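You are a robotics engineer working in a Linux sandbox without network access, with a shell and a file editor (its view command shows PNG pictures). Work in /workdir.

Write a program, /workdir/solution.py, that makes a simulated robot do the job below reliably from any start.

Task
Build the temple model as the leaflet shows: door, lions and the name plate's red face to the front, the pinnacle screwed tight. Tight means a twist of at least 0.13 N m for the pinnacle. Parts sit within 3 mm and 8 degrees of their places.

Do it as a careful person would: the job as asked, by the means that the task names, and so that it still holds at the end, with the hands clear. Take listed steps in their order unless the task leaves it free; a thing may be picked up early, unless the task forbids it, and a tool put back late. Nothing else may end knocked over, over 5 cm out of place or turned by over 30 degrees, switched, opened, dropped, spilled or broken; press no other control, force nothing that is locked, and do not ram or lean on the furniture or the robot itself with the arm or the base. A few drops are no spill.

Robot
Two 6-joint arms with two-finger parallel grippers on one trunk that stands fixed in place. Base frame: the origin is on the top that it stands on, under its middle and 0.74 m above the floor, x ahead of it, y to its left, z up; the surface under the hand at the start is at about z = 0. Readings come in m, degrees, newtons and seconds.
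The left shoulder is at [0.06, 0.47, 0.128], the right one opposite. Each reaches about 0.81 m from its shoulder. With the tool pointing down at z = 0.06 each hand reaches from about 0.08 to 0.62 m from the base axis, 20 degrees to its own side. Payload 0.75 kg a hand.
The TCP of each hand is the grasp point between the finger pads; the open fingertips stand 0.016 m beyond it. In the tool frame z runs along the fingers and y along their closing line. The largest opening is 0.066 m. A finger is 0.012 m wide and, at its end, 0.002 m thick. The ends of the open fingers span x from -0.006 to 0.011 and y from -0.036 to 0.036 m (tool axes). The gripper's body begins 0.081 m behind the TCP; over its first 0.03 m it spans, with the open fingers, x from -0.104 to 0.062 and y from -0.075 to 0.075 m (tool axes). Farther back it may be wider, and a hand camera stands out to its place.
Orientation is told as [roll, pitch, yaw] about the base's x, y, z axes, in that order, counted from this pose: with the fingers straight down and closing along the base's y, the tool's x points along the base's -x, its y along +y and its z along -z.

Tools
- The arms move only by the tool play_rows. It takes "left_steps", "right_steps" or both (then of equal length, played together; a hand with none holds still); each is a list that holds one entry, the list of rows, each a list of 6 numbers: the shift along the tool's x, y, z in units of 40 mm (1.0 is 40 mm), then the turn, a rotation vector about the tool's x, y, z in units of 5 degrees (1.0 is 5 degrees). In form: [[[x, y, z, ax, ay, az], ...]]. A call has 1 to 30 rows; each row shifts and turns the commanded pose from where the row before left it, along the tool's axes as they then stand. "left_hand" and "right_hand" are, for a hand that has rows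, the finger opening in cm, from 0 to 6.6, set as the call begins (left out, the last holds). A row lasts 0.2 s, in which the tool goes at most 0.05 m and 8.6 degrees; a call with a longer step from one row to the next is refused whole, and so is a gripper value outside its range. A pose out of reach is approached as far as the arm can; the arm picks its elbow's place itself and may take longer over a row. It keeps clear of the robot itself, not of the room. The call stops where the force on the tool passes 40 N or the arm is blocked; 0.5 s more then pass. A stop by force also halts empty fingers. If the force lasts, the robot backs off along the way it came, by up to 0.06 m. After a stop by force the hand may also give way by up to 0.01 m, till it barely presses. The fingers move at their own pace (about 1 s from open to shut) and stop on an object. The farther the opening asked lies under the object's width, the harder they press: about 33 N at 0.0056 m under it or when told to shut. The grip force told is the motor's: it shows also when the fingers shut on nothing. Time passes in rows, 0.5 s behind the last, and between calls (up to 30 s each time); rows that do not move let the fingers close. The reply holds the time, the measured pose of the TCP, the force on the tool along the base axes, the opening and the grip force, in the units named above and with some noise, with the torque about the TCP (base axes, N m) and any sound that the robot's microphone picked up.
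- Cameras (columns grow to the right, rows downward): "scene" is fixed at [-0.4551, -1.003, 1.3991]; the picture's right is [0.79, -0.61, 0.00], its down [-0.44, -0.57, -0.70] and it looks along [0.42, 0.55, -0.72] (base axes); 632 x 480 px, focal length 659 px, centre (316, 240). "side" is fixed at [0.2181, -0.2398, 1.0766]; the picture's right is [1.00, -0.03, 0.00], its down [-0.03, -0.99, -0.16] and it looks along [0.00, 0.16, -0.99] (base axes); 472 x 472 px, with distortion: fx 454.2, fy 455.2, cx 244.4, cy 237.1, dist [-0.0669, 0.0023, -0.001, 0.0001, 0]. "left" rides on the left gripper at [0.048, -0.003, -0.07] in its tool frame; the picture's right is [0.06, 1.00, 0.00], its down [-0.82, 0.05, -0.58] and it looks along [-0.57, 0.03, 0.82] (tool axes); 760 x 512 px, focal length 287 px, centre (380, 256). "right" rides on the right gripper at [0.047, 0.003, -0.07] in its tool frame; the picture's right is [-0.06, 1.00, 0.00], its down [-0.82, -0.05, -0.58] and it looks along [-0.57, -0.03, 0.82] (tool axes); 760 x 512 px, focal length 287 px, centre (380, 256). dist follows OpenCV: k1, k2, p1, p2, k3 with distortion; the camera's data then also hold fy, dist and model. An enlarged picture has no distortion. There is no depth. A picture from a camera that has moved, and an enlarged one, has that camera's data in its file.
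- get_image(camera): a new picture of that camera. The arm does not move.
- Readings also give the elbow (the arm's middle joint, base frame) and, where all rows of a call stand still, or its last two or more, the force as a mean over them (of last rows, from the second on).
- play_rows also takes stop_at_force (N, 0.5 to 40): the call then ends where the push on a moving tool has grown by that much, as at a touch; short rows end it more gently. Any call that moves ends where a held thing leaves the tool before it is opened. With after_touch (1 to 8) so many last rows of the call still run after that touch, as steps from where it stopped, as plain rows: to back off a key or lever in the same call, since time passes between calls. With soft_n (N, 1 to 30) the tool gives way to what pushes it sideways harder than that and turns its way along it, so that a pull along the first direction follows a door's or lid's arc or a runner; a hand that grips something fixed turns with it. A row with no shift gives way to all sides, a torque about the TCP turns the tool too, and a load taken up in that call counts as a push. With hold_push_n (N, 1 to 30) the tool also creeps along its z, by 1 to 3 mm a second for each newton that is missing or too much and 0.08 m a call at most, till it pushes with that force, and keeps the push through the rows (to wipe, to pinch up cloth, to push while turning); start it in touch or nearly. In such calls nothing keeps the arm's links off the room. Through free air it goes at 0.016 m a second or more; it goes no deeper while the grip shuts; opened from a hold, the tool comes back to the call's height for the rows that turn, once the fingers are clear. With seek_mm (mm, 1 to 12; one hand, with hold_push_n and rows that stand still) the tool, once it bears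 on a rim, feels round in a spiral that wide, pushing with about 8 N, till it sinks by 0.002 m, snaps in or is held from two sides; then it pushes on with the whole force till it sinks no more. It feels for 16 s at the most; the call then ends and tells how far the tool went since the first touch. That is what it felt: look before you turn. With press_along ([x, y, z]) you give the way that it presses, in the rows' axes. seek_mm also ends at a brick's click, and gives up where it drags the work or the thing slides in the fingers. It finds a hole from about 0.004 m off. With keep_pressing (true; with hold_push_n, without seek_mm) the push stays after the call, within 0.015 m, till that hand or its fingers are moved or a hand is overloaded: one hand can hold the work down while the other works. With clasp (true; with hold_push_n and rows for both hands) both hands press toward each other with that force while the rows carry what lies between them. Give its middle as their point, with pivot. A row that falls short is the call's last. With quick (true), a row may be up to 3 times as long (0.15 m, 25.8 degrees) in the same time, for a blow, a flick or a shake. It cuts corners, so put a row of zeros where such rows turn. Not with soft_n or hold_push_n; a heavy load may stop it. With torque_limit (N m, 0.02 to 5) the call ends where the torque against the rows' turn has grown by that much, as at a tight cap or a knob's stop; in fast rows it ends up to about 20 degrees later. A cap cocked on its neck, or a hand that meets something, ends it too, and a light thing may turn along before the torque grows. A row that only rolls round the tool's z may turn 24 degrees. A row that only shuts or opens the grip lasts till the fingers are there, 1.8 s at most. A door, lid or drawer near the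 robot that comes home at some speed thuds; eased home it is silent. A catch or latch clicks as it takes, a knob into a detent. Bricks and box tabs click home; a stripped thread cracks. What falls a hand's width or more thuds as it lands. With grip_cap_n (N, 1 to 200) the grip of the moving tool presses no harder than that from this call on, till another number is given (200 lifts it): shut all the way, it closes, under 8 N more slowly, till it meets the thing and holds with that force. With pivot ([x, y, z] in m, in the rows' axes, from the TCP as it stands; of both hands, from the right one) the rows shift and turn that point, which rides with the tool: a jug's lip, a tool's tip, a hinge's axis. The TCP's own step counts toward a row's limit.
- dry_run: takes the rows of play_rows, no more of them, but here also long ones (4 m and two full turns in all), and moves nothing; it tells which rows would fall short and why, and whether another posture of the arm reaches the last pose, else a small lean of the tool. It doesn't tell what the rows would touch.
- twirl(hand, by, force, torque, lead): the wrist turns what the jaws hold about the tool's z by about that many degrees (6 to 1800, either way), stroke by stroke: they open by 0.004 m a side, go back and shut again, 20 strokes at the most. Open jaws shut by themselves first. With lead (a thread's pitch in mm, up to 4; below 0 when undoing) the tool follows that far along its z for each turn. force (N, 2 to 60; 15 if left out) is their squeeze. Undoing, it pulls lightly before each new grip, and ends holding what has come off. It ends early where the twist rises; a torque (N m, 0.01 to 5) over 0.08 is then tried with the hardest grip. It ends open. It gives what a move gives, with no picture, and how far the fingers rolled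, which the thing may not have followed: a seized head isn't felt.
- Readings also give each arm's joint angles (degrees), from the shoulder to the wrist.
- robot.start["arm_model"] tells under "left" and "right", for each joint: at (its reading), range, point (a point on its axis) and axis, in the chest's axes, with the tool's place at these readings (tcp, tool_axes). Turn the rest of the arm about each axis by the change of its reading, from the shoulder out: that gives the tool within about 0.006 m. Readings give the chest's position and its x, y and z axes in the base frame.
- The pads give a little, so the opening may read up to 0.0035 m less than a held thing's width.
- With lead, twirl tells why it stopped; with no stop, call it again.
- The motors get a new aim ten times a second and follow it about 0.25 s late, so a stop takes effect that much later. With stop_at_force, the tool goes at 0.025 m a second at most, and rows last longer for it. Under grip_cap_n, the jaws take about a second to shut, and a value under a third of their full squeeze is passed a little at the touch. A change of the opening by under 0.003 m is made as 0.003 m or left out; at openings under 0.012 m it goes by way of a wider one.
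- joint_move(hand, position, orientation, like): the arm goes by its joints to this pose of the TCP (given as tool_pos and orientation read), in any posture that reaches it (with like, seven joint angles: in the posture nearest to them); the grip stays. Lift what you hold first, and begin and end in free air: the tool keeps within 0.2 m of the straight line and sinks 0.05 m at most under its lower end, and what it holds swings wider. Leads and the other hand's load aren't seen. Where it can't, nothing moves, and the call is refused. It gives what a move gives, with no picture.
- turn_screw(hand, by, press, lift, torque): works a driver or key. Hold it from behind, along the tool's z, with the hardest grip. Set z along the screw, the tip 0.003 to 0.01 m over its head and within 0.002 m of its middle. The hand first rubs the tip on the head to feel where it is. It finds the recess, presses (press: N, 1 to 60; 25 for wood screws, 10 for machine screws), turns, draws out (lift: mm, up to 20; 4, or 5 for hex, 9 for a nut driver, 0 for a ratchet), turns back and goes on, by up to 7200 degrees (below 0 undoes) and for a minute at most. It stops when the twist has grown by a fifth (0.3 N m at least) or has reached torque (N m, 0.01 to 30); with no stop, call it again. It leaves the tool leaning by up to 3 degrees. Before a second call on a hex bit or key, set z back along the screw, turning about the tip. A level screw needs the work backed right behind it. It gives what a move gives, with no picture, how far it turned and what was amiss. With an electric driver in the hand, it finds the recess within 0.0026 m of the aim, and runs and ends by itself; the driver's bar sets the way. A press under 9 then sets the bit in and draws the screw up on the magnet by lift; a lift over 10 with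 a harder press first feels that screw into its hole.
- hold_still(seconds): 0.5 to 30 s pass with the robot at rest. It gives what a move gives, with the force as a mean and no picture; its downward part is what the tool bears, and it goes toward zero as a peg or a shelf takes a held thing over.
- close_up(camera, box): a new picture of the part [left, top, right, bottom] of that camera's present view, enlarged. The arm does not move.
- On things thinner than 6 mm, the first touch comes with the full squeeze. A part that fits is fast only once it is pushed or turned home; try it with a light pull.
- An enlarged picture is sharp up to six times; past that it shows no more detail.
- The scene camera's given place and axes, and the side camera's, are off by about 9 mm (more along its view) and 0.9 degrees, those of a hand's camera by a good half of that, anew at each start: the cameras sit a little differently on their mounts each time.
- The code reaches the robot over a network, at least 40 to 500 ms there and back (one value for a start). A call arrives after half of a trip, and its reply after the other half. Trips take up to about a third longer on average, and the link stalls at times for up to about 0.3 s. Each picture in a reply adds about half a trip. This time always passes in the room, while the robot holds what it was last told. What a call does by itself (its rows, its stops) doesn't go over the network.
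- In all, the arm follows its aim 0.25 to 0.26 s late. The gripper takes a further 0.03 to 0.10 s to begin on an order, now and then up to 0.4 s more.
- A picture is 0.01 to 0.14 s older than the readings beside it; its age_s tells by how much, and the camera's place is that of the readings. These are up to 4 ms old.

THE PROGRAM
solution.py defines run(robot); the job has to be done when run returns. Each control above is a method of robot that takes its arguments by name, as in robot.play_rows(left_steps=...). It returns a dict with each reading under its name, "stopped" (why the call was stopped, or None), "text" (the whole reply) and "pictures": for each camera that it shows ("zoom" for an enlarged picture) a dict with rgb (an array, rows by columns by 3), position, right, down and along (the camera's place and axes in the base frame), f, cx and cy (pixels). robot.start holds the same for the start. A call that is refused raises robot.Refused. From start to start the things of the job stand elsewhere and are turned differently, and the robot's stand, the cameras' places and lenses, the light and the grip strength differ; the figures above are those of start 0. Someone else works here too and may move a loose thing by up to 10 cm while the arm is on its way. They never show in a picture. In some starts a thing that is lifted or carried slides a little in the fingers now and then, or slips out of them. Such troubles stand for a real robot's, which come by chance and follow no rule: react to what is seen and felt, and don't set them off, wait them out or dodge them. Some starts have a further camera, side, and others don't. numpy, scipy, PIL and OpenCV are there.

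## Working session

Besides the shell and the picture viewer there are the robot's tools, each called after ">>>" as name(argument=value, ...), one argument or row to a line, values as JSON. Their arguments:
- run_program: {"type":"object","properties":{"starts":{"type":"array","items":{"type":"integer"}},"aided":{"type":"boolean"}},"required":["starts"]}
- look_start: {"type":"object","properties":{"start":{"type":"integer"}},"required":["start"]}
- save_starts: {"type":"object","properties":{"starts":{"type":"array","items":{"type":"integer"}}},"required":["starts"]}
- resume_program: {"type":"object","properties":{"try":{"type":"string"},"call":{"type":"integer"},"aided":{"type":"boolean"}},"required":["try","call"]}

Start 0 reads:
t: 0.0
left_tool_pos: [0.3268, 0.1319, 0.2202]
left_orientation: [0.7, 0.6, -0.5]
left_wrist_force: [0.3, -0.2, 1.0]
left_torque: [0.04, 0.02, 0.01]
left_width: 0.0661
left_grasp_force: 0.1
left_joint angles: [51.7, 14.8, 0.0, 71.9, 0.1, 94.2, 51.2]
left_elbow: [0.1431, 0.3651, 0.4031]
right_tool_pos: [0.328, -0.1294, 0.2209]
right_orientation: [-0.7, 0.6, 0.3]
right_wrist_force: [0.3, 0.3, 0.0]
right_torque: [0.03, 0.0, 0.04]
right_width: 0.0661
right_grasp_force: 0.1
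right_joint angles: [51.8, 15.4, 0.0, 70.9, 0.1, 94.6, 51.5]
right_elbow: [0.145, -0.362, 0.401]
chest position: [0.0001, -0.0001, 0.1279]
chest axes: [[1.0, -0.0002, 0.0], [0.0002, 1.0, 0.0], [0.0, 0.0, 1.0]]
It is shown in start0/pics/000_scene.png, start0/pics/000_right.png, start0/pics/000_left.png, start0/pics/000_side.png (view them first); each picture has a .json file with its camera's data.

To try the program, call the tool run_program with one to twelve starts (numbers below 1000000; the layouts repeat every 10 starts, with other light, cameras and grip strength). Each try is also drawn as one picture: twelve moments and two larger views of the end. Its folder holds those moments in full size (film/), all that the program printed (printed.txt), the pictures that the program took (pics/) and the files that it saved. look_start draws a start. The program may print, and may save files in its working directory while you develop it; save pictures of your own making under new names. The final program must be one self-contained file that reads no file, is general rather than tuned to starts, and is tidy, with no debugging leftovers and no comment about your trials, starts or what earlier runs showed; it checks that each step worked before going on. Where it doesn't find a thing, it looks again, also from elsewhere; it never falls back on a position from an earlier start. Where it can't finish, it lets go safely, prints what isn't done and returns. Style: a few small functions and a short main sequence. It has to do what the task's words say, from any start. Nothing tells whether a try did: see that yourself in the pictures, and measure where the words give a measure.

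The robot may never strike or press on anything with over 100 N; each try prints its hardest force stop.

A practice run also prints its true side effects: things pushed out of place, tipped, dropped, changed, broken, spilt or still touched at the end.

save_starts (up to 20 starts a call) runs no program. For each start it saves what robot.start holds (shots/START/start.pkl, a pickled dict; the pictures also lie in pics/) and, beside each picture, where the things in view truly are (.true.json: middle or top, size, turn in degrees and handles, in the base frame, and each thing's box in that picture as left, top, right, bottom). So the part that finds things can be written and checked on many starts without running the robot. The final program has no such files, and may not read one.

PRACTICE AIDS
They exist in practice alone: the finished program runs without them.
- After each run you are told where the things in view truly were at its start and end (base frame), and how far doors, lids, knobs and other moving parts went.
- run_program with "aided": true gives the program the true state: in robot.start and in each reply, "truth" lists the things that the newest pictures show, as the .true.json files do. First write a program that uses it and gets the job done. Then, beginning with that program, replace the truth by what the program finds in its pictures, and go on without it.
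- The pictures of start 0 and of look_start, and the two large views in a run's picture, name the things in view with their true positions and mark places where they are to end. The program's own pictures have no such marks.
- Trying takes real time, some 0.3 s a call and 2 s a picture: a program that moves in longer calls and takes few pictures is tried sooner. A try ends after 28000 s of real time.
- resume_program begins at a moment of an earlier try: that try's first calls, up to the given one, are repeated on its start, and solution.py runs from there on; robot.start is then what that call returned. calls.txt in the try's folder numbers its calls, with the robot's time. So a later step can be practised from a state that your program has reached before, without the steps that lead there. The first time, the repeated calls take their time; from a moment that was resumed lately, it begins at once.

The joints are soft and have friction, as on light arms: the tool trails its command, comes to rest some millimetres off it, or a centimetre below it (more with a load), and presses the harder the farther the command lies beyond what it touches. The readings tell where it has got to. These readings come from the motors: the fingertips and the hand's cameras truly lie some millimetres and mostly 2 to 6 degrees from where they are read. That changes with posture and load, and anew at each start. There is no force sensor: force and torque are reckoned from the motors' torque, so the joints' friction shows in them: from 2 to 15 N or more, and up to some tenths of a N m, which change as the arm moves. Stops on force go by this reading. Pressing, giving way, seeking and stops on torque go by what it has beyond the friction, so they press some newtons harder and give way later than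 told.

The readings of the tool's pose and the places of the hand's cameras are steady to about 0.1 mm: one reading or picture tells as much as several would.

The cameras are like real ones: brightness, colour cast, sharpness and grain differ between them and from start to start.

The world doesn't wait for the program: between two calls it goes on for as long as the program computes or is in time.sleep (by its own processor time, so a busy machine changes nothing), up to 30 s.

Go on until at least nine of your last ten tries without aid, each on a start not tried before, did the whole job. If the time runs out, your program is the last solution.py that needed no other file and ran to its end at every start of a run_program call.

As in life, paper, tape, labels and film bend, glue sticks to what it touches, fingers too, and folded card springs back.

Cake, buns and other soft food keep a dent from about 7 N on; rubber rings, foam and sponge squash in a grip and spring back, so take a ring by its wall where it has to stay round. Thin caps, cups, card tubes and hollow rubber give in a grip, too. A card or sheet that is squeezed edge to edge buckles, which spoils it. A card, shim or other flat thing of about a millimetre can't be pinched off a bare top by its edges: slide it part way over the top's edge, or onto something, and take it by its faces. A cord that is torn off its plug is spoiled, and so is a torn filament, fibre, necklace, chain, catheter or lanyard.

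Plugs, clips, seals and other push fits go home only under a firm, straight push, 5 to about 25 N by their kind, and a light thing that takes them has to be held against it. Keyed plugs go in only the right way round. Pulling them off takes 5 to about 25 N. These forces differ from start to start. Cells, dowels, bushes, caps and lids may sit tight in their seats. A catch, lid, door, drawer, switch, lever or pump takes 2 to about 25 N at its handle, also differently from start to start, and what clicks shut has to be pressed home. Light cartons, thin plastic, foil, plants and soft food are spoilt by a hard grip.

```bash
cd /workdir; ls -laR . | head -60; for f in start0/pics/*.json; do echo $f; cat $f; echo; done; nproc; free -g; python3 -c "import cv2, numpy, scipy, sys; print(cv2.__version__, numpy.__version__, scipy.__version__, sys.version)"
```

```text
.:
total 16
drwxr-xr-x  4 agent agent 4096 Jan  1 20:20 .
drwxr-xr-x 22 root  root  4096 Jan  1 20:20 ..
drwxr-xr-x  2 agent agent 4096 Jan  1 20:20 pics
drwxr-xr-x  3 agent agent 4096 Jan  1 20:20 start0

./pics:
total 8
drwxr-xr-x 2 agent agent 4096 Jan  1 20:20 .
drwxr-xr-x 4 agent agent 4096 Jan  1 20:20 ..

./start0:
total 12
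drwxr-xr-x 3 agent agent 4096 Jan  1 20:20 .
drwxr-xr-x 4 agent agent 4096 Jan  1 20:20 ..
drwxr-xr-x 2 agent agent 4096 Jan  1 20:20 pics

./start0/pics:
total 1956
drwxr-xr-x 2 agent agent   4096 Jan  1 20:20 .
drwxr-xr-x 3 agent agent   4096 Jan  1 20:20 ..
-rw-r--r-- 1 agent agent    194 Jan  1  1970 000_left.json
-rw-r--r-- 1 agent agent 535349 Jan  1  1970 000_left.png
-rw-r--r-- 1 agent agent    199 Jan  1  1970 000_right.json
-rw-r--r-- 1 agent agent 525674 Jan  1  1970 000_right.png
-rw-r--r-- 1 agent agent    198 Jan  1  1970 000_scene.json
-rw-r--r-- 1 agent agent 517878 Jan  1  1970 000_scene.png
-rw-r--r-- 1 agent agent    274 Jan  1  1970 000_side.json
-rw-r--r-- 1 agent agent 391350 Jan  1  1970 000_side.png
start0/pics/000_left.json
{"position": [0.2794, 0.1288, 0.291], "right": [-0.0534, 0.9985, 0.0117], "down": [0.8222, 0.0373, 0.568], "along": [0.5668, 0.04, -0.8229], "f": 286.6, "cx": 380.0, "cy": 256.0, "age_s": 0.032}
start0/pics/000_right.json
{"position": [0.2812, -0.125, 0.2923], "right": [0.0534, 0.9985, -0.0122], "down": [0.8221, -0.037, 0.5682], "along": [0.5668, -0.0404, -0.8229], "f": 286.6, "cx": 380.0, "cy": 256.0, "age_s": 0.044}
start0/pics/000_scene.json
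{"position": [-0.4551, -1.003, 1.3991], "right": [0.7926, -0.6097, 0.0], "down": [-0.438, -0.5695, -0.6956], "along": [0.4241, 0.5513, -0.7184], "f": 659.4, "cx": 316.0, "cy": 240.0, "age_s": 0.026}
start0/pics/000_side.json
{"position": [0.2181, -0.2398, 1.0766], "right": [0.9995, -0.0303, 0.0], "down": [-0.03, -0.9868, -0.159], "along": [0.0048, 0.1589, -0.9873], "f": 454.2, "cx": 244.4, "cy": 237.1, "fy": 455.2, "dist": [-0.0669, 0.0023, -0.001, 0.0001, 0], "model": "radial", "age_s": 0.019}
2
               total        used        free      shared  buff/cache   available
Mem:               3           0           3           0           0           3
Swap:              0           0           0
4.12.0 2.3.5 1.16.1 3.13.15 (main, Aug  5 2026, 12:25:43) [GCC 15.3.0]
```

View /workdir/start0/pics/000_scene.png

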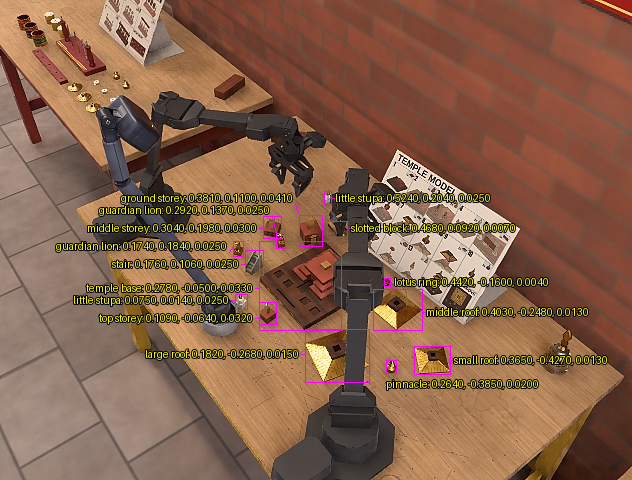

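View /workdir/start0/pics/000_right.png

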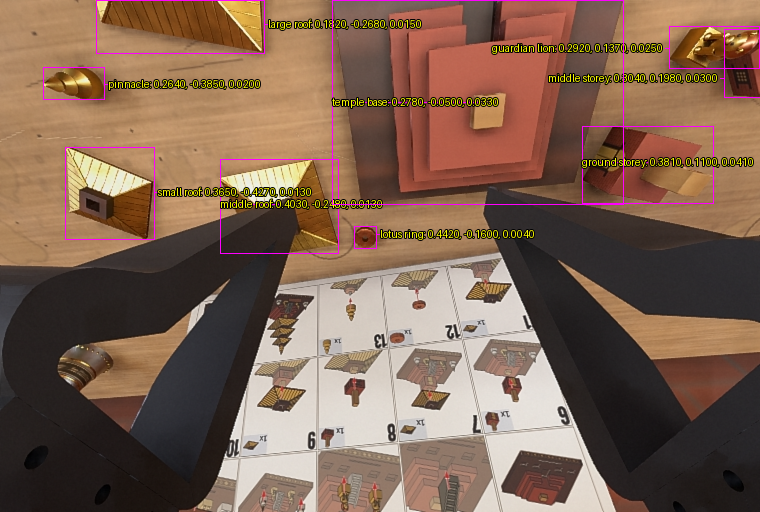

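View /workdir/start0/pics/000_left.png

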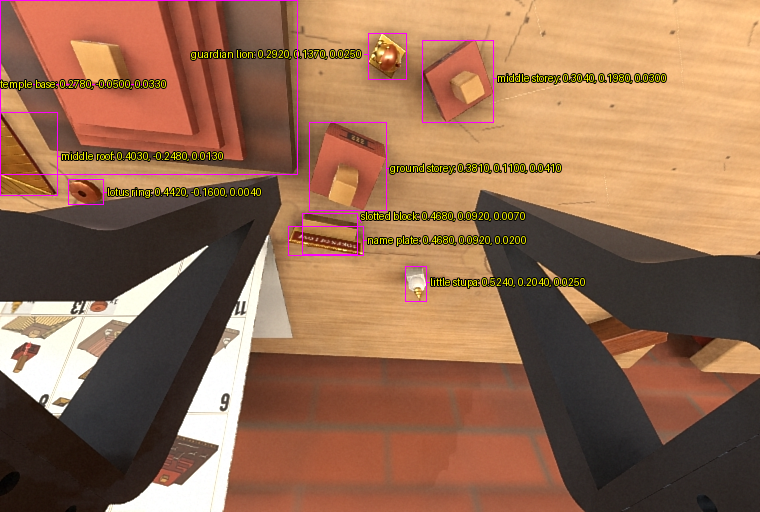

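View /workdir/start0/pics/000_side.png

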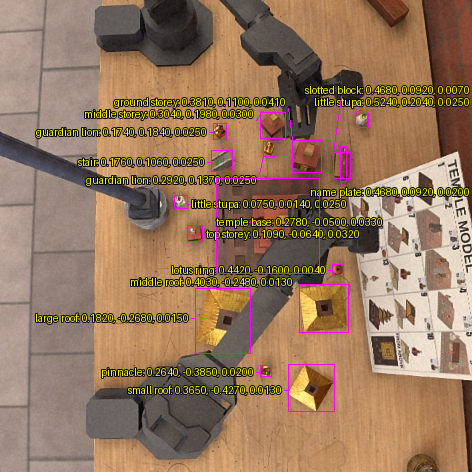

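>>> save_starts(
  starts=[0,1,2,3,4,5,6,7,8,9,10,11,12,13,14,15,16,17,18,19],
)

```text
shots/0: start.pkl, pics/000_scene.true.json, pics/000_right.true.json, pics/000_left.true.json, pics/000_side.true.json
shots/1: start.pkl, pics/000_scene.true.json, pics/000_right.true.json, pics/000_left.true.json, pics/000_side.true.json
shots/2: start.pkl, pics/000_scene.true.json, pics/000_right.true.json, pics/000_left.true.json, pics/000_side.true.json
shots/3: start.pkl, pics/000_scene.true.json, pics/000_right.true.json, pics/000_left.true.json, pics/000_side.true.json
shots/4: start.pkl, pics/000_scene.true.json, pics/000_right.true.json, pics/000_left.true.json, pics/000_side.true.json
shots/5: start.pkl, pics/000_scene.true.json, pics/000_right.true.json, pics/000_left.true.json, pics/000_side.true.json
shots/6: start.pkl, pics/000_scene.true.json, pics/000_right.true.json, pics/000_left.true.json, pics/000_side.true.json
shots/7: start.pkl, pics/000_scene.true.json, pics/000_right.true.json, pics/000_left.true.json, pics/000_side.true.json
shots/8: start.pkl, pics/000_scene.true.json, pics/000_right.true.json, pics/000_left.true.json, pics/000_side.true.json
shots/9: start.pkl, pics/000_scene.true.json, pics/000_right.true.json, pics/000_left.true.json, pics/000_side.true.json
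shots/10: start.pkl, pics/000_scene.true.json, pics/000_right.true.json, pics/000_left.true.json, pics/000_side.true.json
shots/11: start.pkl, pics/000_scene.true.json, pics/000_right.true.json, pics/000_left.true.json, pics/000_side.true.json
shots/12: start.pkl, pics/000_scene.true.json, pics/000_right.true.json, pics/000_left.true.json, pics/000_side.true.json
shots/13: start.pkl, pics/000_scene.true.json, pics/000_right.true.json, pics/000_left.true.json, pics/000_side.true.json
shots/14: start.pkl, pics/000_scene.true.json, pics/000_right.true.json, pics/000_left.true.json, pics/000_side.true.json
shots/15: start.pkl, pics/000_scene.true.json, pics/000_right.true.json, pics/000_left.true.json, pics/000_side.true.json
shots/16: start.pkl, pics/000_scene.true.json, pics/000_right.true.json, pics/000_left.true.json, pics/000_side.true.json
shots/17: start.pkl, pics/000_scene.true.json, pics/000_right.true.json, pics/000_left.true.json, pics/000_side.true.json
shots/18: start.pkl, pics/000_scene.true.json, pics/000_right.true.json, pics/000_left.true.json, pics/000_side.true.json
shots/19: start.pkl, pics/000_scene.true.json, pics/000_right.true.json, pics/000_left.true.json, pics/000_side.true.json
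```

>>> look_start(
  start=1,
)

```text
t: 0.0
left_tool_pos: [0.3962, 0.4698, 0.257]
left_orientation: [0.2, 0.7, -0.3]
left_wrist_force: [0.0, -0.7, 1.2]
left_torque: [-0.01, 0.04, -0.02]
left_width: 0.066
left_grasp_force: 0.1
left_joint angles: [0.2, -3.8, 0.0, 88.9, -0.2, 95.6, -0.2]
left_elbow: [0.1, 0.47, 0.431]
right_tool_pos: [0.3109, -0.2791, 0.2625]
right_orientation: [-0.5, 0.6, 0.1]
right_wrist_force: [1.0, 1.2, 0.1]
right_torque: [0.0, 0.0, 0.02]
right_width: 0.066
right_grasp_force: 0.0
right_joint angles: [37.3, -7.5, 0.0, 91.9, 0.0, 96.4, 37.1]
right_elbow: [0.076, -0.4578, 0.4329]
chest position: [-0.0, -0.0002, 0.128]
chest axes: [[1.0, -0.0002, 0.0], [0.0002, 1.0, 0.0], [0.0, 0.0, 1.0]]
pictures: runs/002_start1/pics/000_scene.png, runs/002_start1/pics/000_right.png, runs/002_start1/pics/000_left.png, runs/002_start1/pics/000_side.png
```

```bash
cd /workdir; ls shots/0 shots/0/pics; cat shots/0/pics/000_scene.true.json; echo; python3 -c "
import pickle
s=pickle.load(open('shots/0/start.pkl','rb'))
for k,v in s.items():
    if k=='pictures':
        for c,p in v.items(): print(c,{a:(b.shape if hasattr(b,'shape') else b) for a,b in p.items()})
    else: print(k,repr(v))
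"; pip list 2>/dev/null
```

```text
shots/0:
pics
start.pkl

shots/0/pics:
000_left.json
000_left.png
000_left.true.json
000_right.json
000_right.png
000_right.true.json
000_scene.json
000_scene.png
000_scene.true.json
000_side.json
000_side.png
000_side.true.json
{"time_s": 0.0, "things": [{"name": "stair", "centre": [0.176, 0.106, 0.025], "size": [0.026, 0.047, 0.049], "yaw": -74.0, "tilt": 0, "foot_top_z": [0.0, 0.049], "box": [245, 250, 263, 275]}, {"name": "guardian lion", "centre": [0.292, 0.137, 0.025], "size": [0.022, 0.022, 0.05], "yaw": -24.0, "tilt": 0, "foot_top_z": [0.0, 0.05], "box": [276, 233, 285, 248]}, {"name": "guardian lion", "centre": [0.174, 0.184, 0.025], "size": [0.022, 0.022, 0.05], "yaw": -53.0, "tilt": 0, "foot_top_z": [0.0, 0.05], "box": [233, 241, 243, 256]}, {"name": "little stupa", "centre": [0.524, 0.204, 0.025], "size": [0.022, 0.022, 0.05], "yaw": -70.0, "tilt": 0, "foot_top_z": [0.0, 0.05], "box": [324, 191, 331, 205]}, {"name": "little stupa", "centre": [0.075, 0.014, 0.025], "size": [0.022, 0.022, 0.05], "yaw": 23.0, "tilt": 0, "foot_top_z": [0.0, 0.05], "box": [235, 294, 247, 309]}, {"name": "name plate", "centre": [0.468, 0.092, 0.02], "size": [0.08, 0.003, 0.03], "yaw": -97.0, "tilt": 0, "foot_top_z": [0.005, 0.035]}, {"name": "ground storey", "centre": [0.381, 0.11, 0.041], "size": [0.054, 0.054, 0.082], "yaw": -17.0, "tilt": 0, "foot_top_z": [0.0, 0.082], "box": [299, 215, 322, 246]}, {"name": "large roof", "centre": [0.182, -0.268, 0.015], "size": [0.125, 0.125, 0.029], "yaw": -105.0, "tilt": 0, "foot_top_z": [0.0, 0.029], "box": [305, 329, 369, 382]}, {"name": "middle storey", "centre": [0.304, 0.198, 0.03], "size": [0.042, 0.042, 0.059], "yaw": -52.0, "tilt": 0, "foot_top_z": [0.0, 0.059], "box": [263, 216, 281, 238]}, {"name":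 "middle roof", "centre": [0.403, -0.248, 0.013], "size": [0.1, 0.1, 0.026], "yaw": -85.0, "tilt": 0, "foot_top_z": [0.0, 0.026], "box": [373, 289, 422, 330]}, {"name": "top storey", "centre": [0.109, -0.064, 0.032], "size": [0.032, 0.032, 0.064], "yaw": 96.0, "tilt": 0, "foot_top_z": [0.0, 0.064], "box": [259, 302, 276, 324]}, {"name": "small roof", "centre": [0.365, -0.427, 0.013], "size": [0.076, 0.076, 0.025], "yaw": 147.0, "tilt": 0, "foot_top_z": [0.0, 0.025], "box": [414, 346, 450, 374]}, {"name": "lotus ring", "centre": [0.442, -0.16, 0.004], "size": [0.025, 0.024, 0.008], "yaw": 136.0, "tilt": 0, "foot_top_z": [0.0, 0.008], "box": [384, 278, 390, 286]}, {"name": "pinnacle", "centre": [0.264, -0.385, 0.02], "size": [0.024, 0.024, 0.04], "yaw": -120.0, "tilt": 0, "foot_top_z": [0.0, 0.04], "box": [386, 360, 396, 373]}, {"name": "temple base", "centre": [0.278, -0.05, 0.033], "size": [0.216, 0.233, 0.065], "yaw": -90.0, "tilt": 0, "foot_top_z": [0.0, 0.065], "box": [259, 241, 341, 330]}, {"name": "slotted block", "centre": [0.468, 0.092, 0.007], "size": [0.06, 0.036, 0.014], "yaw": -97.0, "tilt": 0, "foot_top_z": [0.0, 0.014], "box": [327, 221, 347, 237]}]}
stopped None
text 't: 0.0\nleft_tool_pos: [0.3268, 0.1319, 0.2202]\nleft_orientation: [0.7, 0.6, -0.5]\nleft_wrist_force: [0.3, -0.2, 1.0]\nleft_torque: [0.04, 0.02, 0.01]\nleft_width: 0.0661\nleft_grasp_force: 0.1\nleft_joint angles: [51.7, 14.8, 0.0, 71.9, 0.1, 94.2, 51.2]\nleft_elbow: [0.1431, 0.3651, 0.4031]\nright_tool_pos: [0.328, -0.1294, 0.2209]\nright_orientation: [-0.7, 0.6, 0.3]\nright_wrist_force: [0.3, 0.3, 0.0]\nright_torque: [0.03, 0.0, 0.04]\nright_width: 0.0661\nright_grasp_force: 0.1\nright_joint angles: [51.8, 15.4, 0.0, 70.9, 0.1, 94.6, 51.5]\nright_elbow: [0.145, -0.362, 0.401]\nchest position: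 [0.0001, -0.0001, 0.1279]\nchest axes: [[1.0, -0.0002, 0.0], [0.0002, 1.0, 0.0], [0.0, 0.0, 1.0]]'
t 0.0
left_tool_pos [0.3268, 0.1319, 0.2202]
left_orientation [0.7, 0.6, -0.5]
left_wrist_force [0.3, -0.2, 1.0]
left_torque [0.04, 0.02, 0.01]
left_width 0.0661
left_grasp_force 0.1
left_joint angles [51.7, 14.8, 0.0, 71.9, 0.1, 94.2, 51.2]
left_elbow [0.1431, 0.3651, 0.4031]
right_tool_pos [0.328, -0.1294, 0.2209]
right_orientation [-0.7, 0.6, 0.3]
right_wrist_force [0.3, 0.3, 0.0]
right_torque [0.03, 0.0, 0.04]
right_width 0.0661
right_grasp_force 0.1
right_joint angles [51.8, 15.4, 0.0, 70.9, 0.1, 94.6, 51.5]
right_elbow [0.145, -0.362, 0.401]
chest position [0.0001, -0.0001, 0.1279]
chest axes [[1.0, -0.0002, 0.0], [0.0002, 1.0, 0.0], [0.0, 0.0, 1.0]]
scene {'position': (3,), 'right': (3,), 'down': (3,), 'along': (3,), 'f': 659.4, 'cx': 316.0, 'cy': 240.0, 'age_s': 0.026, 'rgb': (480, 632, 3)}
right {'position': (3,), 'right': (3,), 'down': (3,), 'along': (3,), 'f': 286.6, 'cx': 380.0, 'cy': 256.0, 'age_s': 0.044, 'rgb': (512, 760, 3)}
left {'position': (3,), 'right': (3,), 'down': (3,), 'along': (3,), 'f': 286.6, 'cx': 380.0, 'cy': 256.0, 'age_s': 0.032, 'rgb': (512, 760, 3)}
side {'position': (3,), 'right': (3,), 'down': (3,), 'along': (3,), 'f': 454.2, 'cx': 244.4, 'cy': 237.1, 'fy': 455.2, 'dist': (5,), 'model': 'radial', 'age_s': 0.019, 'rgb': (472, 472, 3)}
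arm_model {'left': {'at': [51.7, 14.78, 0.0, 71.94, 0.06, 94.17, 51.21], 'range': [[-175.0, 175.0], [-104.0, 70.0], [0.0, 0.0], [2.0, 178.0], [-175.0, 175.0], [-105.0, 126.0], [-175.0, 175.0]], 'point': [[0.06, 0.47, -0.048], [0.06, 0.47, 0.0], [0.06, 0.47, 0.0], [0.1431, 0.3647, 0.2749], [0.2669, 0.208, 0.2864], [0.3287, 0.1297, 0.2921], [0.3276, 0.1309, 0.1873]], 'axis': [[0.0, 0.0, -1.0], [0.7848, 0.6197, 0.0], [0.0, 0.0, 0.0], [0.7848, 0.6197, 0.0], [-0.6187, 0.7835, -0.0572], [0.7848, 0.6197, -0.001], [0.0105, -0.0117, 0.9999]], 'slides': [False, False, False, False, False, False, False], 'tcp': [0.3267, 0.132, 0.0923], 'tool_axes': [[-0.9999, 0.0078, 0.0098], [0.0079, 0.9999, 0.0116], [-0.0097, 0.0116, -0.9999]]}, 'right': {'at': [51.79, 15.43, 0.0, 70.92, 0.06, 94.56, 51.47], 'range': [[-175.0, 175.0], [-104.0, 70.0], [0.0, 0.0], [2.0, 178.0], [-175.0, 175.0], [-105.0, 126.0], [-175.0, 175.0]], 'point': [[0.06, -0.47, -0.048], [0.06, -0.47, 0.0], [0.06, -0.47, 0.0], [0.1449, -0.3622, 0.2734], [0.2683, -0.2053, 0.2861], [0.3301, -0.1269, 0.2925], [0.329, -0.1281, 0.1877]], 'axis': [[0.0, 0.0, 1.0], [-0.7858, 0.6185, 0.0], [0.0, 0.0, 0.0], [-0.7858, 0.6185, 0.0], [0.6173, 0.7842, 0.0637], [-0.7858, 0.6185, 0.001], [-0.0106, -0.0118, -0.9999]], 'slides': [False, False, False, False, False, False, False], 'tcp': [0.328, -0.1293, 0.0928], 'tool_axes': [[-0.9999, -0.0048, 0.0099], [-0.0049, 0.9999, -0.0117], [-0.0098, -0.0118, -0.9999]]}}
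```

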